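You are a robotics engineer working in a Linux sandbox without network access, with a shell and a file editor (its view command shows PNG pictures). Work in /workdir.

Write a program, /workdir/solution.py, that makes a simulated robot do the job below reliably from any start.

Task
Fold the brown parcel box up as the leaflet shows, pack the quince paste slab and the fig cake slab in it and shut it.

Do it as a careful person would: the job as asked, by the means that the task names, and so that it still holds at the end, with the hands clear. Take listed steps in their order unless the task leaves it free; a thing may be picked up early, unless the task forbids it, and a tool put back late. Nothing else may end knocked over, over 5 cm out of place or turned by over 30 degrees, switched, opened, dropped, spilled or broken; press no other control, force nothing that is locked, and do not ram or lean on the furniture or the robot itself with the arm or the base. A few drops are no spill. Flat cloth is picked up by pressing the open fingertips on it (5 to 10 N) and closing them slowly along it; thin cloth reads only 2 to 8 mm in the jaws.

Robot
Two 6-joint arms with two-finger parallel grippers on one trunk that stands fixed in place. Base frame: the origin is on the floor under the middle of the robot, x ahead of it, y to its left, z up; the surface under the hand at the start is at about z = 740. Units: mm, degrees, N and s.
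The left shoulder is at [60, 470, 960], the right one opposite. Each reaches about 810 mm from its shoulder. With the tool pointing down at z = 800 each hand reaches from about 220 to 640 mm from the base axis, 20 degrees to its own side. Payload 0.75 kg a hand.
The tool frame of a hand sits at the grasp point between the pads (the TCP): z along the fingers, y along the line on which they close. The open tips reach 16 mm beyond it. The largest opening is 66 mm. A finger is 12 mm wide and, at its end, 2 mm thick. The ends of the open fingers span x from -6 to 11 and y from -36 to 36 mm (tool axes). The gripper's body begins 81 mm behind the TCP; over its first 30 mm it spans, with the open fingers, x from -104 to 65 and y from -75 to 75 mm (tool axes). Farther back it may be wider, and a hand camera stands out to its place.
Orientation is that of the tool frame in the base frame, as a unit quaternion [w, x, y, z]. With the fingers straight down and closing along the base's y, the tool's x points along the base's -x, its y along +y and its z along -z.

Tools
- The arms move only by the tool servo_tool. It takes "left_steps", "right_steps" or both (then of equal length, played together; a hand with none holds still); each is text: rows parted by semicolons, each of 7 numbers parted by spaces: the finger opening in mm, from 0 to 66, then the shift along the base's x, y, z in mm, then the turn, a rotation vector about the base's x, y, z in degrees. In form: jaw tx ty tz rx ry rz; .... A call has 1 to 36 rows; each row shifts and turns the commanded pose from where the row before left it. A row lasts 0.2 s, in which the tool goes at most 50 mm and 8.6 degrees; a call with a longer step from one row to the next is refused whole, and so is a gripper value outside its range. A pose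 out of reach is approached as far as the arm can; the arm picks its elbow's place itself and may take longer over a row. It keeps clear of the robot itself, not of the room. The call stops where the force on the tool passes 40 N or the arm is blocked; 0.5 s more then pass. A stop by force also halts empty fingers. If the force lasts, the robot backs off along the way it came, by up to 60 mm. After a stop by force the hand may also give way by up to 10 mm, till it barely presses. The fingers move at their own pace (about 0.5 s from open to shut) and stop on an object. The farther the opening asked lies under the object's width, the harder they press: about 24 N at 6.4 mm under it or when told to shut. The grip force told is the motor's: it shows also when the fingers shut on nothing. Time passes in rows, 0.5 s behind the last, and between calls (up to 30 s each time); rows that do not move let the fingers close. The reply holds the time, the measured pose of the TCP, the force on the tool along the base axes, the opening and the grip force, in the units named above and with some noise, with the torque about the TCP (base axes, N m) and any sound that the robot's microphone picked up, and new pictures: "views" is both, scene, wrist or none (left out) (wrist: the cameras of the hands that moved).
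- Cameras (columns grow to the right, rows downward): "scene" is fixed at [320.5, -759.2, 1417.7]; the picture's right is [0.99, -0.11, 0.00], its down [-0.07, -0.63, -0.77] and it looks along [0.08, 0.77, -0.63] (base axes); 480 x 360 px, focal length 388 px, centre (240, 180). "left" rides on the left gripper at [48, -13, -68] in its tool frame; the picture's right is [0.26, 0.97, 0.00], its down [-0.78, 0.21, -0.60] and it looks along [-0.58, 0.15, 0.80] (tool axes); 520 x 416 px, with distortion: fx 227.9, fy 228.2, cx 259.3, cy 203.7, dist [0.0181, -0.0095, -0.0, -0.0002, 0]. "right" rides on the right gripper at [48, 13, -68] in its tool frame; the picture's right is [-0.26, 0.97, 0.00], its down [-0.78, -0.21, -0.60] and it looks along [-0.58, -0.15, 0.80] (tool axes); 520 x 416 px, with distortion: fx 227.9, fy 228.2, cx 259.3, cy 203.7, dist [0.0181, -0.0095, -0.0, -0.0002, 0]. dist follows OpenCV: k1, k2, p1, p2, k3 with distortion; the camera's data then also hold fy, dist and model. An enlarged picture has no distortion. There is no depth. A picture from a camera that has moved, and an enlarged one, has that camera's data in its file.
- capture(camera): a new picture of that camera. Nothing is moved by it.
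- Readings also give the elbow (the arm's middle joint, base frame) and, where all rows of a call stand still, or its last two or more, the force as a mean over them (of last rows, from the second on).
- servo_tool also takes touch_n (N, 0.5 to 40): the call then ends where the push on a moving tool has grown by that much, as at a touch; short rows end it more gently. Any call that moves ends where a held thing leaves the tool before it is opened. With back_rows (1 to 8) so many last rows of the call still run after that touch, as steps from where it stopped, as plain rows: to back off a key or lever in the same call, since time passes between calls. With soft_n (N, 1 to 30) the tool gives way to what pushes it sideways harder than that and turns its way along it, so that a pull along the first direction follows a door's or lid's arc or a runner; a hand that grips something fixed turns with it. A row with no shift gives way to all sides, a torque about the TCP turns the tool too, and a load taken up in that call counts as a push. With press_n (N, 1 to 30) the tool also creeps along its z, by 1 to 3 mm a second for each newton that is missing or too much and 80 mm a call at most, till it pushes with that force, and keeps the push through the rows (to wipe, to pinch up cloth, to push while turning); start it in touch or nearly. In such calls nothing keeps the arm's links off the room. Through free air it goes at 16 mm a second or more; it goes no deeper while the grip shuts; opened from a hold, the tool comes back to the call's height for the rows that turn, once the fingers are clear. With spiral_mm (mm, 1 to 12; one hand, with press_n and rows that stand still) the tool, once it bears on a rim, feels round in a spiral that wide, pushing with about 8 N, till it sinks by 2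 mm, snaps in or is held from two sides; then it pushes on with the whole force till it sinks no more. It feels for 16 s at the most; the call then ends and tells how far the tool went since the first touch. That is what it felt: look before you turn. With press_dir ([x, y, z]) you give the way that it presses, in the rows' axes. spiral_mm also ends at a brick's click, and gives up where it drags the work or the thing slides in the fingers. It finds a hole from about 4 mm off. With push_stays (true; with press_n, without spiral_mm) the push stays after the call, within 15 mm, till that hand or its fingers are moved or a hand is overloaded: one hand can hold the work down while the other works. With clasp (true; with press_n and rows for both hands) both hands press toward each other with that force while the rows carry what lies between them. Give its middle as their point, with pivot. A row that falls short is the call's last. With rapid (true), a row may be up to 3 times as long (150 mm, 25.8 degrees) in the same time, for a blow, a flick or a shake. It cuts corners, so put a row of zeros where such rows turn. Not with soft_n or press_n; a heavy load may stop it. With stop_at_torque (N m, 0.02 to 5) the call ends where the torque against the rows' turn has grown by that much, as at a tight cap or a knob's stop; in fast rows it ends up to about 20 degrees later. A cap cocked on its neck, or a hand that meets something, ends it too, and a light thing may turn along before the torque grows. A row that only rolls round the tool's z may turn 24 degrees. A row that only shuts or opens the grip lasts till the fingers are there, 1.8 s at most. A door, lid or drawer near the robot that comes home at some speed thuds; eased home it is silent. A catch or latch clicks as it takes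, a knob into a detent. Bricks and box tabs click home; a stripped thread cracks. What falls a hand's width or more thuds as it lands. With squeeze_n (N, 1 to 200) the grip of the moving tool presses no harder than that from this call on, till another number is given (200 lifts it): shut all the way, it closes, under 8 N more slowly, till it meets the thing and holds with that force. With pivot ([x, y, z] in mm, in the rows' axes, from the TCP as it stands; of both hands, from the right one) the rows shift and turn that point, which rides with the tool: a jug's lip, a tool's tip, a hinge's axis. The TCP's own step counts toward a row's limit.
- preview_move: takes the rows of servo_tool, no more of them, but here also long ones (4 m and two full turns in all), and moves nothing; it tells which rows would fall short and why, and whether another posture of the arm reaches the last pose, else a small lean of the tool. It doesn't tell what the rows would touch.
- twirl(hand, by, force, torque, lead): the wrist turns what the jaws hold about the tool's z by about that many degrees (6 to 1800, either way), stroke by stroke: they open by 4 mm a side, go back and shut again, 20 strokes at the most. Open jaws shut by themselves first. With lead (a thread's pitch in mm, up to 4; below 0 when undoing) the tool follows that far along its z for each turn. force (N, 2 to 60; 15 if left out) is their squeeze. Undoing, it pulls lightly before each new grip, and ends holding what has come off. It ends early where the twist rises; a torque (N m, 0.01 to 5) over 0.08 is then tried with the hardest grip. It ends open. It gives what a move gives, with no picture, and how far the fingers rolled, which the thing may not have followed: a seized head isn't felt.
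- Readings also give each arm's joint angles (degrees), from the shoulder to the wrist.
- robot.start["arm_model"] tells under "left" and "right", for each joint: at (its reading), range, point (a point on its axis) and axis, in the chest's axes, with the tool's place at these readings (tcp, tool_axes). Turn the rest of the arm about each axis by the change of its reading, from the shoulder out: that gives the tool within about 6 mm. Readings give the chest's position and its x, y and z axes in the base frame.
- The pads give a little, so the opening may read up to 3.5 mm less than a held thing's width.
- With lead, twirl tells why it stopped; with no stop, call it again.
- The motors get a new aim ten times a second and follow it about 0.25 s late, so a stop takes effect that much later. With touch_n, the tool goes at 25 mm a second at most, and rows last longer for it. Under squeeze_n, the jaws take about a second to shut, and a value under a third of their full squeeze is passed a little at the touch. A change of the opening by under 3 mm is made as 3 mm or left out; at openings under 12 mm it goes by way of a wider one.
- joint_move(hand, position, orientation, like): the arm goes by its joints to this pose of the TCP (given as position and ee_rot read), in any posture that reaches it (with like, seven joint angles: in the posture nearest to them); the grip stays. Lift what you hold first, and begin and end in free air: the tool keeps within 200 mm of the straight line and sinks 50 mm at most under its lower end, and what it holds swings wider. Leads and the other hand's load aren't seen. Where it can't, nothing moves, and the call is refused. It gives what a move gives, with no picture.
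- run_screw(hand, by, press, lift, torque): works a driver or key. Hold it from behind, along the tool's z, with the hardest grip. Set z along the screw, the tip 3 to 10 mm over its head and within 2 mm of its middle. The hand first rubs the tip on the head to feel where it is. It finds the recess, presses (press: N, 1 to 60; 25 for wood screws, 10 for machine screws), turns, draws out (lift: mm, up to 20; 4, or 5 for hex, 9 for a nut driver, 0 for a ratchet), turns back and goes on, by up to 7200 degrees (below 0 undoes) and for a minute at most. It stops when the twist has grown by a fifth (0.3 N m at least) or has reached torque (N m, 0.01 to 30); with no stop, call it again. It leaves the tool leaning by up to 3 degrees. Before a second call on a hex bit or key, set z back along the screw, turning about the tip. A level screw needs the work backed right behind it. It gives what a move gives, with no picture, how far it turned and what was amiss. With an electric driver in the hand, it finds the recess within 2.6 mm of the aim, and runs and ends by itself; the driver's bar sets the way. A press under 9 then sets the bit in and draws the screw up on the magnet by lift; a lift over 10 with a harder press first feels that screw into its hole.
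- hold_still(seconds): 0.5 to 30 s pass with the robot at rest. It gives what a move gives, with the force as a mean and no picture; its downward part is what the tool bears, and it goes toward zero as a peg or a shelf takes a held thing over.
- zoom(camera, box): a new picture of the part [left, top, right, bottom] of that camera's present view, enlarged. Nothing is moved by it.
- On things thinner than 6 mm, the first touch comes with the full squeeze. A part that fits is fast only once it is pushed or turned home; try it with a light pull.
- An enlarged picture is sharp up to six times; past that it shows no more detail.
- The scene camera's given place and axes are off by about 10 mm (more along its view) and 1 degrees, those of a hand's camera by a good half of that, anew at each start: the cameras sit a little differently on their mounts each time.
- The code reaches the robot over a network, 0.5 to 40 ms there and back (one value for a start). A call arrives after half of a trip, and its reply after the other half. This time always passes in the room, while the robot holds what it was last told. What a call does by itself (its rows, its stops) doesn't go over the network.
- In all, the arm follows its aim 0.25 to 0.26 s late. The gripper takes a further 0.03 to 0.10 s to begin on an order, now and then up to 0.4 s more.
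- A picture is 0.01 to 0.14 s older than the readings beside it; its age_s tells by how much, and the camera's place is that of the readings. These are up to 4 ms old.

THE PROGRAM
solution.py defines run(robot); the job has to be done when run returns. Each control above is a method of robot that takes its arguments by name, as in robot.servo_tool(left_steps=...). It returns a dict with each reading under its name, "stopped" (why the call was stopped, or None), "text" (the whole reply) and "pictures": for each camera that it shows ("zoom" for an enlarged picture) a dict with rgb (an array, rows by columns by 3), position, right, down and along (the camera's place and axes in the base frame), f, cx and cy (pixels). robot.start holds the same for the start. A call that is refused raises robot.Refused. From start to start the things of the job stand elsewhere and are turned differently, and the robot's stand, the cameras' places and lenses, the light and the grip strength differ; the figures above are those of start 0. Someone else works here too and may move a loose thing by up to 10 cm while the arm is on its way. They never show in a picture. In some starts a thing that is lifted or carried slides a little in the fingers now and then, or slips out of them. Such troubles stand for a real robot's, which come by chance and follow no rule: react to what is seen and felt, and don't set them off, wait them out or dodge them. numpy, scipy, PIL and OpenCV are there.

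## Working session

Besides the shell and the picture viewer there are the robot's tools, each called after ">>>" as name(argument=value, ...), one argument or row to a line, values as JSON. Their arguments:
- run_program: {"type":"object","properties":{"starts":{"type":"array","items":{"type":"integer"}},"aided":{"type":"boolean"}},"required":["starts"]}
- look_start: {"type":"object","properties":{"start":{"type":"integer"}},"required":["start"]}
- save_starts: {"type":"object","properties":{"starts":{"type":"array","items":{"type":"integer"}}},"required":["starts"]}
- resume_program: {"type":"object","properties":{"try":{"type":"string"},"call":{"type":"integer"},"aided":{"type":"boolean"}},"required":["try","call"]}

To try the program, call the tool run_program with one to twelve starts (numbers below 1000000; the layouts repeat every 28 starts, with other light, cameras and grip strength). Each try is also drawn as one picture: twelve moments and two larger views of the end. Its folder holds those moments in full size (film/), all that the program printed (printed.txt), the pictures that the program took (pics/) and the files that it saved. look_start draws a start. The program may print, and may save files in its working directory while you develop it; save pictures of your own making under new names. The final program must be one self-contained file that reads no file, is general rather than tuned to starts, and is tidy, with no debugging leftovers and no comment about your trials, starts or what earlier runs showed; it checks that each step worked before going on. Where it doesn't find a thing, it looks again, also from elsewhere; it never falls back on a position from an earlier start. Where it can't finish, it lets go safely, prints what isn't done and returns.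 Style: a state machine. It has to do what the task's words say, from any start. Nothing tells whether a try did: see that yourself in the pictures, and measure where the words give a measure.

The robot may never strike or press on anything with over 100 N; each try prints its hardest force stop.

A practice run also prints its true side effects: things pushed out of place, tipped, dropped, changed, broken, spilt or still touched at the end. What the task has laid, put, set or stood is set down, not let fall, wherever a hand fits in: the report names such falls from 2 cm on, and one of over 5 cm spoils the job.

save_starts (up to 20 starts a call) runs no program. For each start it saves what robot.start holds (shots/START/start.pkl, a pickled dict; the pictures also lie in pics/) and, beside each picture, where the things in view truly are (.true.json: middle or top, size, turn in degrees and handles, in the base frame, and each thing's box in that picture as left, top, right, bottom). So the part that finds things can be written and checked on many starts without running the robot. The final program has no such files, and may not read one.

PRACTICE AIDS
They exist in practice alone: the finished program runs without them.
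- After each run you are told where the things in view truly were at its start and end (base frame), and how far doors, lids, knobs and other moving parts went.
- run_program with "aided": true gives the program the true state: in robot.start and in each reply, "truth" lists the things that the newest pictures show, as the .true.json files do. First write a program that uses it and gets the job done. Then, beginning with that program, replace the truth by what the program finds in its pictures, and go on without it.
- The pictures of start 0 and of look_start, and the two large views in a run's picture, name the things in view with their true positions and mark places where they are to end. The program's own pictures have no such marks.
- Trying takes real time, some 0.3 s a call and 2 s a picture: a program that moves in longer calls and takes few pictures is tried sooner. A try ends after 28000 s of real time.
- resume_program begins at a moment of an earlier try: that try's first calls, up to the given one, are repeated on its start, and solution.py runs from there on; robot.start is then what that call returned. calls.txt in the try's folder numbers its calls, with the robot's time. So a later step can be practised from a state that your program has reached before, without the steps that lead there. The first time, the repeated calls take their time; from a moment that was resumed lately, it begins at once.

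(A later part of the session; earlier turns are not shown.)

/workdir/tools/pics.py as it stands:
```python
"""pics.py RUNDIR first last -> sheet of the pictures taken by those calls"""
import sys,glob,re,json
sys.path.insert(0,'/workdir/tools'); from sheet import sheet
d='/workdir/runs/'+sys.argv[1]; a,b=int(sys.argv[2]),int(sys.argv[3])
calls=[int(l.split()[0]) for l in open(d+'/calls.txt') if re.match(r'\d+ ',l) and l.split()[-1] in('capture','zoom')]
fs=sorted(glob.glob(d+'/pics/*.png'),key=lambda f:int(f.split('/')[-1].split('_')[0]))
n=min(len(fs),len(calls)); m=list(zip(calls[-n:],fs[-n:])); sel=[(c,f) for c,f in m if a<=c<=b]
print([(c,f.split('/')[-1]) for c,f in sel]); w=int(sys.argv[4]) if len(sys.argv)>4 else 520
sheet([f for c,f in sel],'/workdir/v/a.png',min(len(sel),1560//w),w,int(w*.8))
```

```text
truly, at the start (base frame, mm): brown parcel box middle [333.0, -16.0, 741.0], turned -112.0 degrees; quince paste slab middle [436.0, 269.0, 750.0], turned 130.0 degrees; brown parcel box inside top [337.0, -17.0, 743.0], turned -112.0 degrees; fig cake slab middle [301.0, -351.0, 750.0], turned 148.0 degrees; brown parcel box right back ear middle [369.0, -160.0, 741.0], turned to 0.0 degrees (shut 90.0, open 0.0); brown parcel box right lid wing middle [455.0, -185.0, 741.0], turned to 0.0 degrees (shut 90.0, open 0.0); brown parcel box right wall top middle [271.0, -171.0, 741.0], turned to 0.0 degrees (shut 90.0, open 0.0); brown parcel box right inner wall middle [257.0, -203.0, 741.0], turned to 0.0 degrees (shut 90.0, open 0.0); brown parcel box right outer wall middle [284.0, -137.0, 741.0], turned to -0.0 degrees (shut 90.0, open 0.0); brown parcel box back wall middle [416.0, -49.0, 741.0], turned to -0.0 degrees (shut 90.0, open 0.0); brown parcel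 box lid middle [497.0, -82.0, 741.0], turned to -0.0 degrees (shut 90.0, open 0.0); brown parcel box right front ear middle [207.0, -94.0, 741.0], turned to -0.0 degrees (shut 90.0, open 0.0); brown parcel box left front ear middle [297.0, 128.0, 741.0], turned to -0.0 degrees (shut 90.0, open 0.0); brown parcel box tuck flap middle [574.0, -114.0, 741.0], turned to -0.0 degrees (shut 90.0, open 0.0); brown parcel box front wall middle [251.0, 17.0, 741.0], turned to 0.0 degrees (shut 90.0, open 0.0); brown parcel box left outer wall middle [383.0, 105.0, 741.0], turned to -0.0 degrees (shut 90.0, open 0.0)
truly, at the end (base frame, mm): brown parcel box left wall top middle [343.0, -20.0, 806.0], turned to 94.5 degrees (shut 90.0, open 0.0); brown parcel box right wall top middle [348.0, -210.0, 807.0], turned to 82.3 degrees (shut 90.0, open 0.0); brown parcel box left outer wall middle [343.0, -16.0, 774.0], turned to 89.6 degrees (shut 90.0, open 0.0); brown parcel box left inner wall middle [344.0, -24.0, 774.0], turned to 84.9 degrees (shut 90.0, open 0.0); brown parcel box right outer wall middle [349.0, -213.0, 774.0], turned to 89.6 degrees (shut 90.0, open 0.0); brown parcel box left lid wing middle [345.0, -32.0, 781.0], turned to 99.7 degrees (shut 90.0, open 0.0); brown parcel box right lid wing middle [349.0, -200.0, 780.0], turned to 93.9 degrees (shut 90.0, open 0.0); brown parcel box right inner wall middle [348.0, -206.0, 775.0], turned to 97.0 degrees (shut 90.0, open 0.0); brown parcel box lid middle [346.0, -115.0, 804.0], turned to 91.2 degrees (shut 90.0, open 0.0); brown parcel box front wall middle [289.0, -116.0, 774.0], turned to 89.2 degrees (shut 90.0, open 0.0); brown parcel box tuck flap middle [292.0, -116.0, 773.0], turned to 88.4 degrees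 (shut 90.0, open 0.0); brown parcel box back wall middle [402.0, -113.0, 774.0], turned to 91.2 degrees (shut 90.0, open 0.0)
truly, parts that move: brown parcel box right back ear turns from 90 (shut) to 0 (open) degrees: 0 at the start, 0 to 172 on the way, 89.5 at the end; brown parcel box right lid wing turns from 90 (shut) to 0 (open) degrees: 0 at the start, 0 to 172 on the way, 93.9 at the end; brown parcel box right wall top turns from 90 (shut) to 0 (open) degrees: 0 at the start, 0 to 98.5 on the way, 82.3 at the end; brown parcel box right inner wall turns from 90 (shut) to 0 (open) degrees: 0 at the start, -0.1 to 107.3 on the way, 97 at the end; brown parcel box right outer wall turns from 90 (shut) to 0 (open) degrees: -0 at the start, -2.2 to 90.4 on the way, 89.6 at the end; brown parcel box back wall turns from 90 (shut) to 0 (open) degrees: -0 at the start, -0.1 to 92.4 on the way, 91.2 at the end; brown parcel box lid turns from 90 (shut) to 0 (open) degrees: -0 at the start, -1.4 to 91.3 on the way, 91.2 at the end; brown parcel box right front ear turns from 90 (shut) to 0 (open) degrees: -0 at the start, -21.1 to 172 on the way, 89.5 at the end
front wall up: stopped in row 13 (right hand): the force on the tool passed its limit at 40 N (the readings are from after the stop); the commanded pose is now the measured one
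The box is folded, packed and shut.

start 48: the program ran to its end; ended at 667 s after 380 calls; force stops 0; side effects: none; picture: runs/107_start48/film.png
truly, at the start (base frame, mm): brown parcel box middle [338.0, 68.0, 741.0], turned -102.0 degrees; quince paste slab middle [504.0, 344.0, 750.0], turned 91.0 degrees; brown parcel box inside top [342.0, 67.0, 743.0], turned -102.0 degrees; fig cake slab middle [535.0, -172.0, 750.0], turned -44.0 degrees; brown parcel box right wall top middle [304.0, -96.0, 741.0], turned to 0.0 degrees (shut 90.0, open 0.0); brown parcel box right outer wall middle [311.0, -61.0, 741.0], turned to -0.0 degrees (shut 90.0, open 0.0); brown parcel box right inner wall middle [297.0, -130.0, 741.0], turned to 0.0 degrees (shut 90.0, open 0.0); brown parcel box right back ear middle [399.0, -68.0, 741.0], turned to 0.0 degrees (shut 90.0, open 0.0); brown parcel box left inner wall middle [379.0, 266.0, 741.0], turned to 0.0 degrees (shut 90.0, open 0.0); brown parcel box right front ear middle [227.0, -32.0, 741.0], turned to -0.0 degrees (shut 90.0, open 0.0); brown parcel box left wall top middle [372.0, 231.0, 741.0], turned to 0.0 degrees (shut 90.0, open 0.0); brown parcel box right lid wing middle [488.0, -77.0, 741.0], turned to 0.0 degrees (shut 90.0, open 0.0); brown parcel box left outer wall middle [364.0, 196.0, 741.0], turned to -0.0 degrees (shut 90.0, open 0.0); brown parcel box left back ear middle [448.0, 167.0, 741.0], turned to 0.0 degrees (shut 90.0, open 0.0); brown parcel box back wall middle [425.0, 50.0, 741.0], turned to -0.0 degrees (shut 90.0, open 0.0); brown parcel box left front ear middle [276.0, 203.0, 741.0], turned to -0.0 degrees (shut 90.0, open 0.0)
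truly, at the end (base frame, mm): brown parcel box right wall top middle [339.0, -221.0, 807.0], turned to 83.3 degrees (shut 90.0, open 0.0); brown parcel box left wall top middle [334.0, -31.0, 806.0], turned to 93.9 degrees (shut 90.0, open 0.0); brown parcel box right outer wall middle [339.0, -225.0, 774.0], turned to 89.6 degrees (shut 90.0, open 0.0); brown parcel box left outer wall middle [334.0, -28.0, 774.0], turned to 89.6 degrees (shut 90.0, open 0.0); brown parcel box right lid wing middle [340.0, -211.0, 780.0], turned to 94.1 degrees (shut 90.0, open 0.0); brown parcel box right inner wall middle [339.0, -218.0, 775.0], turned to 96.0 degrees (shut 90.0, open 0.0); brown parcel box left lid wing middle [335.0, -41.0, 780.0], turned to 95.2 degrees (shut 90.0, open 0.0); brown parcel box left inner wall middle [334.0, -35.0, 774.0], turned to 85.5 degrees (shut 90.0, open 0.0); brown parcel box lid middle [337.0, -126.0, 804.0], turned to 91.3 degrees (shut 90.0, open 0.0); brown parcel box front wall middle [279.0, -128.0, 774.0], turned to 89.3 degrees (shut 90.0, open 0.0); brown parcel box tuck flap middle [282.0, -128.0, 773.0], turned to 88.3 degrees (shut 90.0, open 0.0); brown parcel box back wall middle [392.0, -125.0, 774.0], turned to 91.1 degrees (shut 90.0, open 0.0)
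truly, parts that move: brown parcel box right wall top turns from 90 (shut) to 0 (open) degrees: 0 at the start, -0.2 to 98.4 on the way, 83.3 at the end; brown parcel box right outer wall turns from 90 (shut) to 0 (open) degrees: -0 at the start, -2.9 to 90.4 on the way, 89.6 at the end; brown parcel box right inner wall turns from 90 (shut) to 0 (open) degrees: 0 at the start, 0 to 107.2 on the way, 96 at the end; brown parcel box right back ear turns from 90 (shut) to 0 (open) degrees: 0 at the start, 0 to 172 on the way, 89.5 at the end; brown parcel box left inner wall turns from 90 (shut) to 0 (open) degrees: 0 at the start, 0 to 109.6 on the way, 85.5 at the end; brown parcel box right front ear turns from 90 (shut) to 0 (open) degrees: -0 at the start, -19.6 to 172 on the way, 89.5 at the end; brown parcel box left wall top turns from 90 (shut) to 0 (open) degrees: 0 at the start, 0 to 98.4 on the way, 93.9 at the end; brown parcel box right lid wing turns from 90 (shut) to 0 (open) degrees: 0 at the start, -0.4 to 172 on the way, 94.1 at the end
The box is folded, packed and shut.

start 49: the program ran to its end; ended at 701 s after 405 calls; force stops 0; side effects: none; picture: runs/107_start49/film.png
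truly, at the start (base frame, mm): brown parcel box middle [345.0, -21.0, 741.0], turned -92.0 degrees; quince paste slab middle [481.0, 213.0, 750.0], turned 102.0 degrees; brown parcel box inside top [349.0, -22.0, 743.0], turned -92.0 degrees; fig cake slab middle [481.0, -336.0, 750.0], turned 73.0 degrees; brown parcel box left front ear middle [261.0, 101.0, 741.0], turned to -0.0 degrees (shut 90.0, open 0.0); brown parcel box right outer wall middle [341.0, -152.0, 741.0], turned to -0.0 degrees (shut 90.0, open 0.0); brown parcel box right wall top middle [340.0, -188.0, 741.0], turned to 0.0 degrees (shut 90.0, open 0.0); brown parcel box left outer wall middle [349.0, 109.0, 741.0], turned to -0.0 degrees (shut 90.0, open 0.0); brown parcel box right inner wall middle [339.0, -224.0, 741.0], turned to 0.0 degrees (shut 90.0, open 0.0); brown parcel box right front ear middle [254.0, -139.0, 741.0], turned to -0.0 degrees (shut 90.0, open 0.0); brown parcel box left wall top middle [350.0, 145.0, 741.0], turned to 0.0 degrees (shut 90.0, open 0.0); brown parcel box front wall middle [256.0, -19.0, 741.0], turned to 0.0 degrees (shut 90.0, open 0.0); brown parcel box left inner wall middle [351.0, 181.0, 741.0], turned to 0.0 degrees (shut 90.0, open 0.0); brown parcel box right back ear middle [429.0, -144.0, 741.0], turned to 0.0 degrees (shut 90.0, open 0.0); brown parcel box left back ear middle [436.0, 96.0, 741.0], turned to 0.0 degrees (shut 90.0, open 0.0); brown parcel box back wall middle [434.0, -24.0, 741.0], turned to -0.0 degrees (shut 90.0, open 0.0)
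truly, at the end (base frame, mm): brown parcel box right wall top middle [342.0, -215.0, 807.0], turned to 83.4 degrees (shut 90.0, open 0.0); brown parcel box left wall top middle [340.0, -24.0, 806.0], turned to 93.9 degrees (shut 90.0, open 0.0); brown parcel box right outer wall middle [342.0, -218.0, 774.0], turned to 89.6 degrees (shut 90.0, open 0.0); brown parcel box right lid wing middle [343.0, -206.0, 780.0], turned to 91.6 degrees (shut 90.0, open 0.0); brown parcel box left outer wall middle [340.0, -21.0, 774.0], turned to 89.6 degrees (shut 90.0, open 0.0); brown parcel box right inner wall middle [342.0, -211.0, 775.0], turned to 95.9 degrees (shut 90.0, open 0.0); brown parcel box left lid wing middle [341.0, -36.0, 780.0], turned to 98.4 degrees (shut 90.0, open 0.0); brown parcel box left inner wall middle [340.0, -28.0, 774.0], turned to 85.5 degrees (shut 90.0, open 0.0); brown parcel box lid middle [341.0, -119.0, 804.0], turned to 91.2 degrees (shut 90.0, open 0.0); brown parcel box front wall middle [284.0, -120.0, 774.0], turned to 89.2 degrees (shut 90.0, open 0.0); brown parcel box tuck flap middle [287.0, -120.0, 773.0], turned to 88.4 degrees (shut 90.0, open 0.0); brown parcel box back wall middle [397.0, -119.0, 774.0], turned to 91.2 degrees (shut 90.0, open 0.0)
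truly, parts that move: brown parcel box left front ear turns from 90 (shut) to 0 (open) degrees: -0 at the start, -21.7 to 172 on the way, 89.5 at the end; brown parcel box right outer wall turns from 90 (shut) to 0 (open) degrees: -0 at the start, -2.2 to 90.4 on the way, 89.6 at the end; brown parcel box right wall top turns from 90 (shut) to 0 (open) degrees: 0 at the start, -0.1 to 92.5 on the way, 83.4 at the end; brown parcel box left outer wall turns from 90 (shut) to 0 (open) degrees: -0 at the start, -0 to 90.4 on the way, 89.6 at the end; brown parcel box right inner wall turns from 90 (shut) to 0 (open) degrees: 0 at the start, 0 to 108.5 on the way, 95.9 at the end; brown parcel box right front ear turns from 90 (shut) to 0 (open) degrees: -0 at the start, -21.7 to 172 on the way, 89.5 at the end; brown parcel box left wall top turns from 90 (shut) to 0 (open) degrees: 0 at the start, 0 to 98.1 on the way, 93.9 at the end; brown parcel box front wall turns from 90 (shut) to 0 (open) degrees: 0 at the start, 0 to 145.4 on the way, 89.2 at the end
The box is folded, packed and shut.

start 50: the program ran to its end; ended at 675 s after 385 calls; force stops 0; side effects: none; picture: runs/107_start50/film.png
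truly, at the start (base frame, mm): brown parcel box middle [347.0, 38.0, 741.0], turned -72.0 degrees; quince paste slab middle [588.0, 320.0, 750.0], turned 74.0 degrees; brown parcel box inside top [350.0, 39.0, 743.0], turned -72.0 degrees; fig cake slab middle [371.0, -408.0, 750.0], turned -11.0 degrees; brown parcel box left back ear middle [393.0, 179.0, 741.0], turned to 0.0 degrees (shut 90.0, open 0.0); brown parcel box back wall middle [432.0, 65.0, 741.0], turned to -0.0 degrees (shut 90.0, open 0.0); brown parcel box left outer wall middle [307.0, 162.0, 741.0], turned to -0.0 degrees (shut 90.0, open 0.0); brown parcel box left lid wing middle [481.0, 197.0, 741.0], turned to 0.0 degrees (shut 90.0, open 0.0); brown parcel box left wall top middle [296.0, 197.0, 741.0], turned to 0.0 degrees (shut 90.0, open 0.0); brown parcel box lid middle [515.0, 92.0, 741.0], turned to -0.0 degrees (shut 90.0, open 0.0); brown parcel box left inner wall middle [285.0, 230.0, 741.0], turned to 0.0 degrees (shut 90.0, open 0.0); brown parcel box left front ear middle [227.0, 125.0, 741.0], turned to -0.0 degrees (shut 90.0, open 0.0); brown parcel box front wall middle [262.0, 11.0, 741.0], turned to 0.0 degrees (shut 90.0, open 0.0); brown parcel box tuck flap middle [594.0, 117.0, 741.0], turned to -0.0 degrees (shut 90.0, open 0.0); brown parcel box right back ear middle [467.0, -50.0, 741.0], turned to 0.0 degrees (shut 90.0, open 0.0); brown parcel box right lid wing middle [549.0, -14.0, 741.0], turned to 0.0 degrees (shut 90.0, open 0.0)
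truly, at the end (base frame, mm): brown parcel box right wall top middle [358.0, -224.0, 807.0], turned to 84.5 degrees (shut 90.0, open 0.0); brown parcel box left wall top middle [350.0, -34.0, 806.0], turned to 93.5 degrees (shut 90.0, open 0.0); brown parcel box left outer wall middle [349.0, -30.0, 774.0], turned to 89.6 degrees (shut 90.0, open 0.0); brown parcel box right outer wall middle [358.0, -227.0, 774.0], turned to 89.6 degrees (shut 90.0, open 0.0); brown parcel box right lid wing middle [359.0, -215.0, 780.0], turned to 91.6 degrees (shut 90.0, open 0.0); brown parcel box right inner wall middle [357.0, -220.0, 775.0], turned to 94.8 degrees (shut 90.0, open 0.0); brown parcel box left inner wall middle [350.0, -37.0, 774.0], turned to 85.8 degrees (shut 90.0, open 0.0); brown parcel box left lid wing middle [351.0, -45.0, 780.0], turned to 98.7 degrees (shut 90.0, open 0.0); brown parcel box lid middle [354.0, -129.0, 804.0], turned to 91.5 degrees (shut 90.0, open 0.0); brown parcel box front wall middle [297.0, -131.0, 774.0], turned to 89.3 degrees (shut 90.0, open 0.0); brown parcel box tuck flap middle [300.0, -131.0, 773.0], turned to 88.1 degrees (shut 90.0, open 0.0); brown parcel box back wall middle [409.0, -126.0, 774.0], turned to 90.9 degrees (shut 90.0, open 0.0)
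truly, parts that move: brown parcel box left back ear turns from 90 (shut) to 0 (open) degrees: 0 at the start, 0 to 172 on the way, 89.5 at the end; brown parcel box back wall turns from 90 (shut) to 0 (open) degrees: -0 at the start, -0 to 92.4 on the way, 90.9 at the end; brown parcel box left outer wall turns from 90 (shut) to 0 (open) degrees: -0 at the start, -0 to 90.4 on the way, 89.6 at the end; brown parcel box left lid wing turns from 90 (shut) to 0 (open) degrees: 0 at the start, -0.7 to 172 on the way, 98.7 at the end; brown parcel box left wall top turns from 90 (shut) to 0 (open) degrees: 0 at the start, 0 to 98.4 on the way, 93.5 at the end; brown parcel box lid turns from 90 (shut) to 0 (open) degrees: -0 at the start, -1.5 to 91.5 on the way, 91.5 at the end; brown parcel box left inner wall turns from 90 (shut) to 0 (open) degrees: 0 at the start, 0 to 107.9 on the way, 85.8 at the end; brown parcel box left front ear turns from 90 (shut) to 0 (open) degrees: -0 at the start, -24.8 to 172 on the way, 89.5 at the end
quince paste slab packed: the quince paste slab is not where it was
The box is folded, packed and shut.
```

```bash
cd /workdir && for s in 39 40 42 43 44 45 46 47 48 49 50; do echo -n "$s: "; awk '/fig cake slab packed/{f=1} f' runs/107_start$s/log.txt | grep -E 'look#|fork|#[0-9]+ 60|pressed' | grep -oE ' t[0-9]+\]|f\([^)]*\)' | tr '\n' ' '; echo; done; python3 tools/summ.py 107 41 'left back ear' 'left side' | cut -c1-240
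```

```text
39: f(5.2,-35,-1) f(3.5,-35,-2) f(3.0,-36,-2) f(3.4,-36,-2)  t0] f(3.4,-36,-2)  t0] f(2.4,-35,-2)  t0] f(2.7,-36,-2) f(2.7,-36,-2) 
40: f(4.0,-37,-2) f(1.4,-36,-3) f(1.1,-36,-3) f(1.1,-36,-3)  t2] f(1.1,-36,-3)  t0] f(-0.8,-35,-3)  t0] f(1.1,-36,-3) f(1.1,-36,-3) 
42: f(4.4,-36,-2) f(4.0,-35,-2) f(3.8,-35,-2) f(3.8,-35,-2)  t0] f(3.8,-35,-2)  t0] f(2.8,-35,-2)  t0] f(3.8,-35,-2) f(3.8,-35,-2) 
43: f(4.7,-36,-2) f(3.2,-35,-2) f(3.0,-35,-2) f(3.6,-36,-2)  t0] f(3.6,-36,-2)  t0] f(2.0,-35,-3)  t0] f(3.0,-36,-2) f(4.0,-36,-2) 
44: f(1.6,-39,-3) f(0.3,-38,-4) f(0.7,-38,-3) f(0.7,-38,-3)  t0] f(0.7,-38,-3)  t0] f(-1.0,-39,-4)  t0] f(0.0,-39,-4) f(0.0,-39,-4) 
45: f(3.2,-34,-3) f(2.2,-34,-3) f(2.8,-33,-3) f(2.8,-34,-3)  t0] f(2.8,-34,-3)  t0] f(2.8,-34,-3)  t0] f(2.8,-34,-3) f(1.8,-34,-3) 
46: f(4.3,-33,-2) f(3.4,-33,-2) f(1.4,-33,-3) f(2.4,-33,-3)  t0] f(2.4,-33,-3)  t0] f(2.4,-33,-3)  t0] f(2.3,-33,-3) f(2.3,-33,-3) 
47: f(3.7,-38,-3) f(2.3,-38,-3) f(2.0,-38,-3) f(2.3,-39,-3)  t0] f(2.3,-39,-3)  t0] f(1.3,-39,-3)  t0] f(1.6,-40,-3) f(1.6,-40,-3) 
48: f(4.4,-35,-1) f(4.4,-35,-1) f(3.4,-35,-1) f(3.4,-35,-1)  t0] f(3.4,-35,-1)  t0] f(3.4,-36,-1)  t0] f(4.7,-37,-1) f(4.7,-37,-1) 
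49: f(4.8,-35,-2) f(2.2,-34,-3) f(2.0,-34,-3) f(2.0,-34,-3)  t0] f(2.0,-34,-3)  t0] f(1.0,-33,-3)  t0] f(3.0,-34,-2) f(2.4,-34,-3) 
50: f(5.0,-37,-1) f(2.7,-36,-2) f(2.7,-36,-2) f(2.8,-35,-2)  t1] f(1.8,-35,-2)  t0] f(0.8,-35,-2)  t0] f(0.7,-36,-2) f(0.7,-36,-2) 
== #33 t=52 left back ear in 1
   MOVED box [275 -82 741] [295 -20 741] -96.0 0
NOTE#35 stopped in row 29 (right hand): the force on the tool passed its limit at 41 N (the readin []
HITCH stopped in row 29 (right hand): the force on the tool passed its limit at 41 N (the readings are from after the stop); the commanded pose is now the measured one
  look#40 529 x=301.1/295.0 y=-17.7/-20.0 yaw=-5.6/-6.0
== #40 t=65 left back ear in 2
  look#47 557 x=305.2/299.0 y=-3.4/-6.0 yaw=-1.3/-2.0
   down [1.2 1 1 ]
#55 scooped [1.5 0.3 2.1] [-8 16 12] [-1 -9 21] 65.9 T[300,-5,742 y-2 t0] lbe=53
#60 peak [-1.1 4.3 -2 ] [-8 13 13] [-2 -4 23] 23.1 T[300,-5,742 y-2 t0] lbe=172
  look#66 592 x=305.8/300.0 y=-2.6/-5.0 yaw=-1.3/-2.0 lbe=91.7/90.8
== #174 t=300 left side locked 1
#179 pinched [-1.4 3.3 0.6] [0 -1 2] [-4 4 -2] 1.9 T[380,16,774 y-3 t35] front=66 lfe=101
   MOVED box [380 16 774] [336 -7 742] -91.0 0
  look#183 457 x=341.9/336.0 y=-3.8/-7.0 yaw=-0.5/-1.0 front=86.5/86.3 lfe=92.5/101.1~2
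#188 under [-0.2 0.1 -0.8] [-3 5 3] [1 0 -0] 65.7 T[338,-7,755 y-1 t13] front=74 lfe=101
#191 peak [-1 -1.3 -3.7] [-4 6 0] [0 -2 13] 28.1 T[336,-8,741 y-1 t0] front=85 li=6 lo=87 lt=7
  look#195 471 x=342.2/336.0 y=-5.5/-8.0 yaw=-0.3/-1.0 lo=41.3/40.4 lfe=92.5/101.1~2
#200 pinched [0.4 0.5 1.3] [10 -6 0] [1 1 13] 1.9 T[336,-8,741 y-1 t0] lfe=101 li=1 lt=1
  look#206 445 x=341.4/335.0 y=-5.7/-9.0 yaw=0.4/0.0 front=73.2/73.5 back=77.5/77.2 lfe=92.5/101.1~2
  look#210 379 x=341.2/335.0 y=-5.6/-9.0 yaw=0.4/0.0 back=92.5/92.4 lfe=92.5/101.1~2
  look#214 384 x=343.3/338.0 y=-2.9/-6.0 yaw=1.6/1.0 lfe=92.6/101.1~2
  look#218 400 x=344.8/339.0 y=-1.5/-4.0 yaw=2.2/1.0 back=89.1/89.0 lfe=92.6/101.1~2
  look#224 479 x=342.8/337.0 y=0.2/-2.0 yaw=0.7/0.0 front=89.3/90.5 lfe=92.7/101.1~2
#227 upright [2.2 1.2 -3.7] [-4 5 2] [-5 -1 26] 64.0 T[339,-5,741 y-1 t0] lfe=101 li=4 lo=86 lt=4 rbe=96 rfe=96
#229 broken [1.8 3.3 -3.9] [-4 7 4] [-4 -1 26] 54.8 T[339,-5,741 y-1 t0] li=12 lo=90 lt=70
#231 down [0 0 0] [-5 4 8] [-3 -1 26] 28.8 T[339,-6,741 y-1 t0] lfe=93 li=62 lt=98
#233 pinch [-1.3 -3.5 -1.2] [7 -18 -5] [-5 -1 26] 8.4 T[338,-9,741 y0 t0] lfe=90 li=112 lt=68 rfe=101
#235 tilt 0 [-0.1 0.3 -0.5] [-5 4 23] [-2 -2 26] 8.2 T[338,-9,741 y0 t0] li=109 lt=71
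#237 tilt 6 [-0 -4.6 -0.8] [-2 -2 20] [-3 0 27] 8.6 T[338,-9,741 y0 t0] li=106 lt=74
#239 tilt 10 [-0.2 -6.2 -0.9] [-4 2 19] [-4 -1 24] 10.7 T[338,-9,741 y0 t0]
#241 tilt 14 [-0.3 -6.2 -1.2] [-2 2 19] [-4 -1 26] 14.9 T[338,-8,741 y0 t0] li=102 lt=78
#243 tilt 18 [-0.5 -6.2 -2 ] [-3 3 17] [-4 -2 26] 19.1 T[338,-8,741 y0 t0]
HITCH the left tabs have not clicked in
NOTE#244 ['heard=click, click']
  look#248 624 x=343.5/338.0 y=-6.5/-9.0 yaw=0.4/0.0 lo=40.3/89.7~2 lfe=92.8/90.0~2 rfe=91.5/92.0~2 rbe=89.6/90.6~2 li:99 lt:80
== #248 t=421 left side locked 2
#253 pinched [1.7 1.1 -1.5] [-3 -6 2] [5 -6 2] 1.9 T[338,-9,742 y-1 t1] front=91 lfe=90 li=99 lo=90 lt=80
  look#257 352 x=342.9/337.0 y=-3.8/-6.0 yaw=-0.4/-1.0 front=87.4/90.3 lo=40.3/89.7~2 lfe=92.9/90.0~2 li:99 lt:80
NOTE#259 stopped in row 4 (left hand): the force on the tool passed its limit at 40 N (the readings []
HITCH stopped in row 4 (left hand): the force on the tool passed its limit at 40 N (the readings are from after the stop) (hand on the other arm); the commanded pose is now the measured one
  look#265 572 x=346.0/340.0 y=-7.9/-11.0 yaw=-1.4/-2.0 lo=40.4/89.7~2 li:99 lt:80
== #265 t=451 left side locked 3
#270 pinched [-2.2 0.3 0.2] [-0 -0 5] [5 -7 1] 1.9 T[336,-10,742 y-2 t0] front=90 lfe=90 lo=90
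  look#274 346 x=342.2/336.0 y=-4.0/-6.0 yaw=-0.1/-1.0 front=87.5/90.3 lo=40.4/89.7~2 lfe=92.9/90.0~2 li:99 lt:80
NOTE#276 stopped in row 4 (left hand): the force on the tool passed its limit at 40 N (the readings []
HITCH stopped in row 4 (left hand): the force on the tool passed its limit at 40 N (the readings are from after the stop) (hand on the other arm); the commanded pose is now the measured one
  look#282 594 x=346.5/341.0 y=-8.8/-12.0 yaw=-1.7/-2.0 lo=40.6/89.7~2 li:99 lt:80
== #282 t=481 left side locked 4
```

```bash
cd /workdir && python3 tools/pics.py 106_start29 384 386 780; for s in 39 40 42 43 44 45 46 47 48 49 50; do echo -n "$s: "; grep -B2 -A2 -E '#[0-9]+ fork' runs/107_start$s/log.txt | grep -oE 'x=[0-9.]+/[0-9.]+|flap=[0-9./]+|lid=[0-9]+|T\[[^]]*\]|r:e\[[^]]*\]' | tr -s ' ' | tr '\n' ' '; echo; done
```

```text
[(384, '432_zoom.png'), (386, '434_zoom.png')]
39: x=342.1/342.0 flap=62.0/51.4 T[342,-112,741 y1 t0] flap=115 lid=2 r:e[-3.2 -0.5 -1.7] T[344,-114,741 y1 t0] flap=110 lid=61 r:e[-3.9 -5.2 -1.8] 
40: x=347.5/342.0 flap=62.3/60.7 T[343,-118,743 y3 t2] flap=115 lid=9 r:e[-4.2 0.7 -6.7] T[347,-123,741 y3 t0] flap=105 lid=72 r:e[ -2. -4.3 -15.9] 
42: x=341.3/338.0 flap=62.0/53.0 T[338,-124,741 y2 t0] flap=115 lid=5 r:e[-3.8 -1. -3.4] T[341,-126,741 y2 t0] flap=106 lid=66 r:e[-4.4 -5.3 -8.6] T[340,-126,741 y2 t0] flap=88 lid=91 r:e[-3.2 -8.1 -4.7] 
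43: x=347.9/356.0 flap=62.0/63.1 T[356,-117,741 y-1 t0] flap=119 lid=4 r:e[-2.7 -0.5 -5.1] T[357,-119,741 y0 t0] flap=110 lid=61 r:e[-4.5 -4.5 -2.3] T[355,-118,741 y0 t0] flap=88 lid=91 r:e[-2. -6.6 -4.3] 
44: x=341.6/344.0 flap=61.8/47.0 T[344,-115,741 y-1 t0] flap=115 lid=4 r:e[-4.1 -0.7 -2.4] T[347,-116,741 y0 t0] flap=108 lid=62 r:e[-3. -5.6 -2.5] 
45: x=341.8/338.0 flap=60.0/57.2 T[338,-122,741 y2 t0] flap=115 lid=4 r:e[-3. -0.6 -1.8] T[340,-123,741 y2 t0] flap=110 lid=64 r:e[-4.3 -4.5 -5.5] 
46: x=334.7/331.0 flap=62.0/59.6 T[331,-119,742 y1 t0] flap=115 lid=4 r:e[-2.8 -1.3 -2.8] T[333,-120,742 y1 t0] flap=109 lid=63 r:e[-5.1 -3.6 -4.7] T[327,-121,741 y3 t0] flap=88 lid=91 r:e[-2.7 -7.8 -4.1] 
47: x=345.5/343.0 flap=61.6/47.8 T[343,-114,741 y1 t0] flap=115 lid=3 r:e[-2.1 -1.1 -2.3] T[347,-115,741 y1 t0] flap=109 lid=62 r:e[-1.8 -4.9 -2.5] 
48: x=348.7/345.0 flap=63.5/65.3 T[345,-125,741 y1 t0] flap=131 r:e[ -2.8 -2.8 -15.8] T[341,-126,741 y1 t0] flap=121 lid=64 r:e[ -3.2 -5. -10.3] T[336,-126,741 y2 t0] flap=88 lid=91 r:e[-0.2 -6.9 -4.1] 
49: x=340.7/343.0 flap=62.0/58.6 T[343,-116,741 y0 t0] flap=115 lid=4 r:e[-3.5 -0.3 -3. ] T[347,-120,741 y0 t0] flap=108 lid=58 r:e[ 0.2 -5.5 2.9] T[341,-119,741 y0 t0] flap=88 lid=91 r:e[-0.8 -7.5 -2.8] 
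50: x=343.7/349.0 flap=61.6/48.9 T[350,-125,743 y2 t1] flap=115 lid=8 r:e[-5.1 1.3 -3.9] T[354,-129,741 y2 t0] flap=107 lid=67 r:e[ -3.2 -4.9 -10.7] 
```

View /workdir/v/a.png

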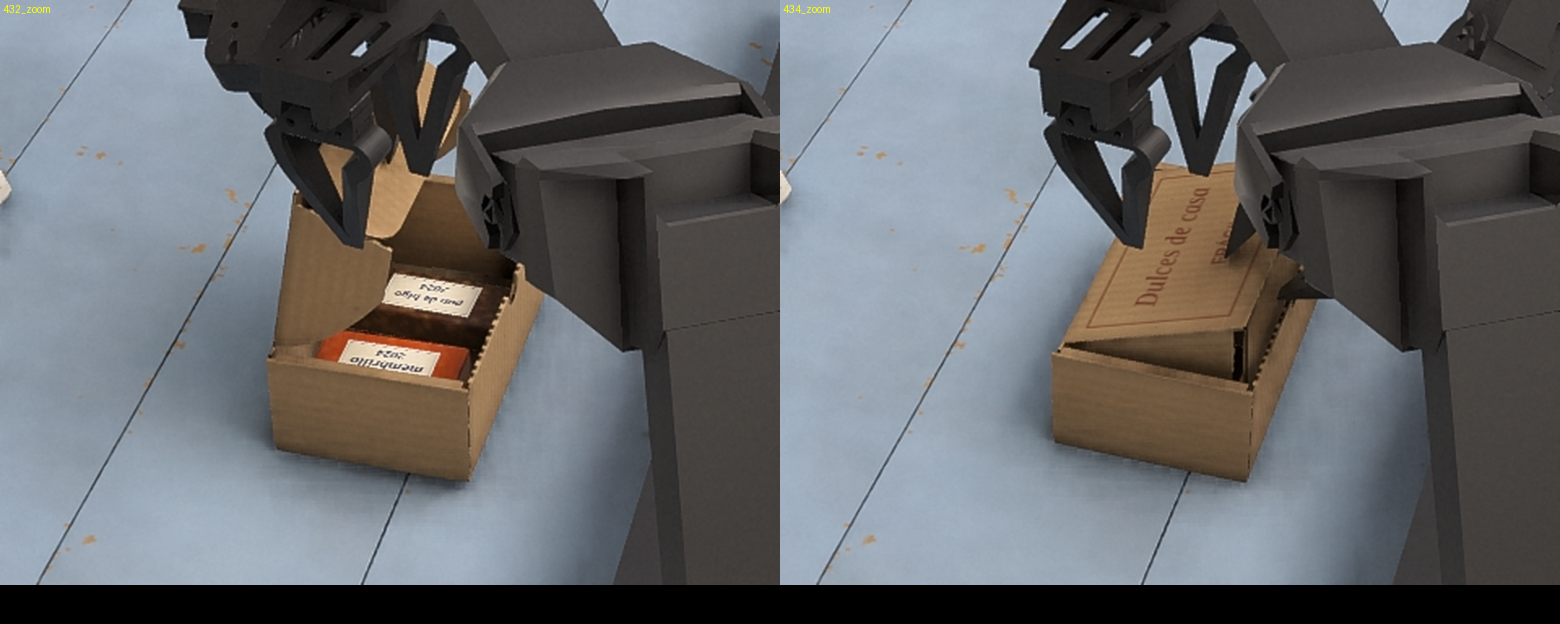

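```bash
cd /workdir && for s in 39 40 42 43 44 45 46 47 48 49 50; do echo "$s: "; awk '/fig cake slab packed/{f=1} /wings in/{f=0} f' runs/107_start$s/log.txt | grep -E 'gripped|in hand|down|look' | tr -s ' ' | sed -E 's/ (l|r)[a-z]+=[0-9.~\/]+//g' | cut -c1-130 | tr '\n' '|'; echo; done; for s in 40 49 50; do awk '/wings in/{f=1} /flap bent/{f=0} f' runs/107_start$s/log.txt | grep -oE 'pinched|twisted|pushed|crimped|look|T\[[^]]*\]|[qf]\([^,]*' | tr '\n' ' '; echo; done
```

```text
39: 
#305 gripped [1.6 0.5 0.7] [-2. -0. 2.] [ 5. -5. 1.] 43.9 T[346,1,741 y1 t0] q(10.6,34,0)| in hand [-1. 0.4 0. ] 1.6466662883758545|#313 down [0.9 0.2 0.7] [-3. -4. 2.] [ 5. -7. 1.] 43.9 T[351,0,741 y3 t0] q(10.8,34,0) f(5.2,-35,-1)| look#319 545 x=351.5/351.0 y=0.0/0.0 yaw=3.3/3.0 q(10.8,34,0) f(5.2,-35,-1)|
40: 
#323 gripped [ 0.2 -2.5 -0.4] [-5. -2. 5.] [ 6. -8. 2.] 43.8 T[336,2,741 y-2 t0] q(9.8,35,0)| in hand [-1. 0.5 0. ] 178.60691833496094|#331 down [ 1.4 -0.5 0.1] [-1. -1. 3.] [ 6. -6. 1.] 43.8 T[341,2,741 y0 t0] q(10.0,35,0) f(5.0,-37,-2)| look#337 642 x=346.6/341.0 y=0.8/1.0 yaw=0.4/0.0 q(10.0,35,0) f(4.0,-37,-2)|
42: 
#324 gripped [ 0.8 0.1 -2.3] [ 0. -0. 3.] [ 5. -6. 1.] 44.0 T[338,1,741 y-1 t0] q(9.4,34,0)| in hand [-0.1 -0.1 0. ] 179.42394256591797|#332 down [ 0.5 0.3 -0.2] [-0. 0. 3.] [ 5. -6. 1.] 44.0 T[343,0,741 y1 t0] front=90 q(9.6,35,0) f(4.4,-36,-2)| look#338 699 x=345.7/343.0 y=0.6/0.0 yaw=1.2/1.0 front=86.6/89.5 q(9.6,35,0) f(4.4,-36,-2)|
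43: 
#330 gripped [ 0. 2. -1.3] [-0. -0. 3.] [ 6. -6. 2.] 43.9 T[355,1,741 y0 t0] q(11.0,32,0)| in hand [ 0.7 -0.5 0. ] 0.43510523438453674|#338 down [ 0.7 -1.3 -0.3] [-5. -7. 3.] [ 6. -5. 1.] 43.9 T[361,1,741 y2 t0] q(11.1,32,0) f(4.7,-36,-2)| look#344 712 x=352.8/361.0 y=-1.1/1.0 yaw=2.5/2.0 q(11.1,32,0) f(4.7,-36,-2)|
44: 
#298 gripped [ 3.2 -1.4 -1.1] [-7. -2. 2.] [ 5. -6. 1.] 43.8 T[346,1,741 y0 t0] front=90 q(11.0,34,-1)| in hand [-1.9 0.6 0. ] 0.23097199201583862|#306 down [-0.1 -3.4 -1.7] [1. 1. 3.] [ 6. -6. 1.] 43.8 T[353,0,741 y2 t0] q(10.2,35,0) f(1.6,-40,-3)| look#312 801 x=349.3/353.0 y=-0.2/-3.0 yaw=2.2/2.0 front=85.8/89.5 q(10.3,36,0) f(1.6,-39,-3)|
45: 
#311 gripped [ 2.4 -0.4 0.2] [-3. 0. 4.] [ 3. -5. -0.] 43.8 T[340,0,741 y0 t0] front=90 q(8.0,34,0)| in hand [-1.8 -1.1 0. ] 179.59295654296875|#319 down [ 0.7 -0.7 0. ] [-4. -6. 2.] [ 5. -5. -0.] 43.8 T[346,-1,741 y3 t0] q(8.8,34,0) f(3.2,-34,-3)| look#325 623 x=349.5/346.0 y=-0.7/-1.0 yaw=2.4/3.0 q(8.8,34,0) f(3.2,-34,-3)|
46: 
#307 gripped [-0.9 1.6 -1.1] [-6. -2. 3.] [ 4. -5. 0.] 43.8 T[341,-1,741 y1 t0] q(11.6,33,0)| in hand [0. 0. 0.] 768.6860841468416|#315 down [ 0.8 1.6 -1.9] [-6. -9. 4.] [ 4. -5. 1.] 43.8 T[348,-2,741 y3 t0] q(9.8,34,0) f(4.3,-33,-2)| look#321 642 x=351.6/348.0 y=-0.7/-2.0 yaw=2.7/3.0 q(9.8,34,0) f(4.3,-33,-2)|
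47: 
#322 gripped [-1.5 0.4 -1.4] [ 0. -2. 1.] [ 6. -6. 1.] 43.9 T[345,-4,741 y0 t0] q(10.0,33,0)| in hand [1.5 0.1 0. ] 179.88406372070312|#330 down [ 0.7 -1.5 0. ] [0. 1. 6.] [ 5. -6. 1.] 43.9 T[350,-4,741 y2 t0] q(10.1,33,0) f(3.6,-39,-3)| look#336 750 x=351.6/350.0 y=-7.2/-8.0 yaw=2.1/2.0 q(10.2,34,0) f(3.7,-38,-3)|
48: 
#300 gripped [0.8 1.4 0.1] [-6. -3. 1.] [ 6. -6. 1.] 43.9 T[340,0,741 y0 t0] q(11.0,31,-1)| in hand [-0.9 -1.9 0. ] 179.43756866455078|#308 down [ 0.3 -1.8 -2.4] [-5. -8. 3.] [ 5. -6. 0.] 43.9 T[347,-1,741 y1 t0] q(10.5,31,0) f(4.4,-35,-1)| look#314 583 x=350.1/347.0 y=2.7/-1.0 yaw=1.2/1.0 q(10.5,31,0) f(4.4,-35,-1)|
49: 
#325 gripped [ 2.9 0.4 -0.5] [-5. -1. 3.] [ 5. -7. 2.] 43.9 T[349,4,741 y0 t0] q(9.0,34,1)| in hand [-1.9 -1. 0. ] 0.6953244805335999|#333 down [1.8 0.9 1.9] [1. 2. 5.] [ 6. -7. 1.] 43.9 T[355,3,741 y2 t0] q(8.2,35,1) f(4.8,-34,-2)| look#339 615 x=352.8/355.0 y=1.2/3.0 yaw=2.5/2.0 q(8.2,35,1) f(4.8,-35,-2)|
50: 
#303 gripped [3.1 1.2 0.9] [-3. 0. 4.] [ 4. -5. -0.] 43.7 T[353,-4,741 y-1 t0] q(10.4,33,0)| in hand [-2.5 -0.2 0. ] 179.31468963623047|#311 down [-0.3 -1.1 0.3] [-3. -7. 4.] [ 4. -4. 1.] 43.7 T[357,-5,741 y0 t0] q(10.0,34,1) f(5.0,-37,-1)| look#317 691 x=350.2/357.0 y=-1.6/-5.0 yaw=1.0/0.0 q(10.0,34,1) f(5.0,-37,-1)|
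pinched T[341,1,741 y0 t0] q(10.0 f(5.0 pinched T[341,1,741 y0 t0] q(10.0 f(5.0 twisted T[343,3,742 y0 t0] q(10.0 f(4.0 twisted T[344,6,743 y-1 t1] q(9.4 f(2.6 pushed T[343,-2,742 y1 t0] q(9.6 f(3.4 pushed T[344,0,741 y1 t0] q(8.6 f(2.4 crimped T[344,1,741 y1 t0] q(8.6 f(2.4 crimped T[344,1,741 y1 t0] q(8.6 f(2.4 look q(7.6 f(1.4 
pinched T[355,3,741 y3 t0] q(8.8 f(4.2 pinched T[355,3,741 y3 t0] q(8.8 f(4.2 twisted T[356,4,742 y3 t0] q(8.8 f(4.2 twisted T[355,6,742 y2 t0] q(8.2 f(3.8 pushed T[357,-3,742 y4 t0] q(7.5 f(2.7 pushed T[357,0,741 y3 t0] q(5.9 f(2.3 crimped T[357,1,741 y3 t0] q(6.9 f(3.2 crimped T[357,1,741 y3 t0] q(6.9 f(3.2 look q(5.8 f(2.2 
pinched T[358,-5,741 y1 t0] q(9.6 f(3.4 pinched T[358,-5,741 y1 t0] q(9.6 f(3.4 twisted T[360,-4,742 y1 t0] q(9.6 f(4.4 twisted T[360,-4,742 y1 t0] q(10.6 f(4.4 pushed T[362,-12,742 y3 t0] q(8.9 f(3.2 pushed T[360,-9,741 y2 t0] q(9.2 f(2.8 crimped T[359,-8,741 y1 t0] q(9.6 f(4.4 crimped T[359,-8,741 y1 t0] q(9.6 f(4.4 look q(9.2 f(2.7 
```

```bash
cd /workdir && for d in runs/105_start* runs/107_start*; do echo -n "${d#runs/}: "; grep -A1 'heard=click' $d/log.txt | grep -E '^#|heard' | sed -E 's/NOTE#[0-9]+ +//; s/\[[-0-9 .]*\]//g; s/T\[[^]]*\]//; s/^#[0-9]+//' | tr -s ' ' | cut -c1-50 | tr '\n' '|'; echo; done; grep -A12 'pinch \[' runs/107_start42/log.txt | grep -E 'pinch|tilt|heard' | cut -c1-150
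```

```text
105_start20: ['heard=click, click']| tilt 10 10.8 |['heard=click, click']| tilt 6 8.7 ri=100 rt=80|
105_start26: ['heard=click, click']| tilt 6 8.7 li=100 lt=80|['heard=click, click']| tilt 6 8.7 ri=100 rt=81|
105_start28: ['heard=click, click']| tilt 6 8.7 li=100 lt=81|['heard=click, click']| tilt 10 10.6 ri=100 rt=80|
105_start29: ['heard=click, click']| tilt 6 8.8 li=100 lt=80|['heard=click, click']| tilt 6 9.2 ri=100 rt=81|
105_start30: ['heard=click, click']| tilt 6 9.0 li=100 lt=81|['heard=click, click']| tilt 6 9.0 ri=99 rt=81|
105_start31: ['heard=click, click']| tilt 6 8.8 li=99 lt=82|['heard=click, click']| tilt 6 8.8 ri=99 rt=81|
105_start32: ['heard=click, click']| tilt 6 8.6 li=100 lt=80|['heard=click, click']| tilt 6 8.8 ri=100 rt=80|
105_start33: ['heard=click, click']| tilt 6 8.7 li=100 lt=80|['heard=click, click']| tilt 6 8.7 ri=100 rt=80|
105_start34: ['heard=click, click']| tilt 6 8.8 li=100 lt=80|['heard=click, click']| tilt 6 8.8 ri=100 rt=81|
105_start35: ['heard=click, click']| tilt 6 8.6 li=100 lt=81|['heard=click, click']| tilt 10 10.6 ri=100 rt=81|
105_start37: ['heard=click, click']| tilt 6 8.5 li=100 lt=80|['heard=click, click']| tilt 6 8.8 ri=99 rt=82|
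105_start38: ['heard=click, click']| tilt 6 8.8 li=100 lt=80|['heard=click, click']| tilt 6 8.8 ri=100 rt=80|
107_start39: ['heard=click, click']| tilt 10 10.5 li=99 lt=82|['heard=click, click']| tilt 6 8.8 ri=100 rt=81|
107_start40: ['heard=click, click']| tilt 10 10.9 |['heard=click, click']| tilt 6 9.0 ri=100 rt=81|
107_start41: ['heard=click, click']|
107_start42: ['heard=click, click']| tilt 10 10.5 li=100 lt=80|['heard=click, click']| tilt 6 8.8 ri=100 rt=80|
107_start43: ['heard=click, click']| tilt 6 8.6 li=100 lt=81|['heard=click, click']| tilt 6 8.9 ri=100 rt=80|
107_start44: ['heard=click, click']| tilt 10 11.0 li=99 lt=81|['heard=click, click']| tilt 10 10.6 |
107_start45: ['heard=click, click']| tilt 6 8.8 li=101 lt=80|['heard=click, click']| tilt 6 8.6 ri=100 rt=80|
107_start46: ['heard=click, click']| tilt 6 8.7 li=99 lt=82|['heard=click, click']| tilt 6 9.0 ri=100 rt=81|
107_start47: ['heard=click, click']| tilt 6 8.6 li=100 lt=81|['heard=click, click']| tilt 6 8.6 ri=100 rt=81|
107_start48: ['heard=click, click']| tilt 6 8.6 li=100 lt=80|['heard=click, click']| tilt 6 8.6 ri=99 rt=81|
107_start49: ['heard=click, click']| tilt 6 9.0 li=100 lt=80|['heard=click, click']| tilt 6 8.8 ri=100 rt=81|
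107_start50: ['heard=click, click']| tilt 6 8.7 li=100 lt=81|['heard=click, click']| tilt 6 9.0 ri=100 rt=80|
#244 pinch [-1.3 -3.6 -0.6] [  6. -18.  -5.] [-4.  1. 22.] 8.5 T[331,-9,741 y1 t0] front=90 li=111 lt=69 rbe=105 rfe=106
#246 tilt 0 [-0.   0.4 -0.4] [ 1. -2. 19.] [-2.  2. 21.] 8.0 T[331,-9,741 y1 t0] li=108 lt=72
#248 tilt 6 [ 0.  -4.5 -0.6] [ 0. -7. 15.] [-3.  2. 22.] 8.8 T[331,-9,741 y1 t0] li=102 lt=78
NOTE#249  ['heard=click, click']
#250 tilt 10 [-0.1 -5.7 -0.9] [ 0. -4. 13.] [-4.  3. 21.] 10.5 T[331,-9,741 y1 t0] li=100 lt=80
#261 pinched [ 1.  -3.6  0.9] [-0.  1.  2.] [ 6.  6. -0.] 8.5 T[331,-15,742 y1 t0] lfe=90
#288 pinch [0.  1.  0.7] [ 4. 10. -3.] [ 2. -7.  5.] 8.5 T[339,-1,741 y-1 t0] ri=110 rt=70
#290 tilt 0 [-0.3 -1.  -0.2] [-4. -5. 22.] [ 4. -7.  3.] 8.2 T[338,-1,741 y-1 t0] ri=106 rt=75
NOTE#291  ['heard=click, click']
#292 tilt 6 [-0.4  3.5 -0.3] [-2.  1. 19.] [ 3. -8.  5.] 8.8 T[338,-1,741 y-1 t0] ri=100 rt=80
```

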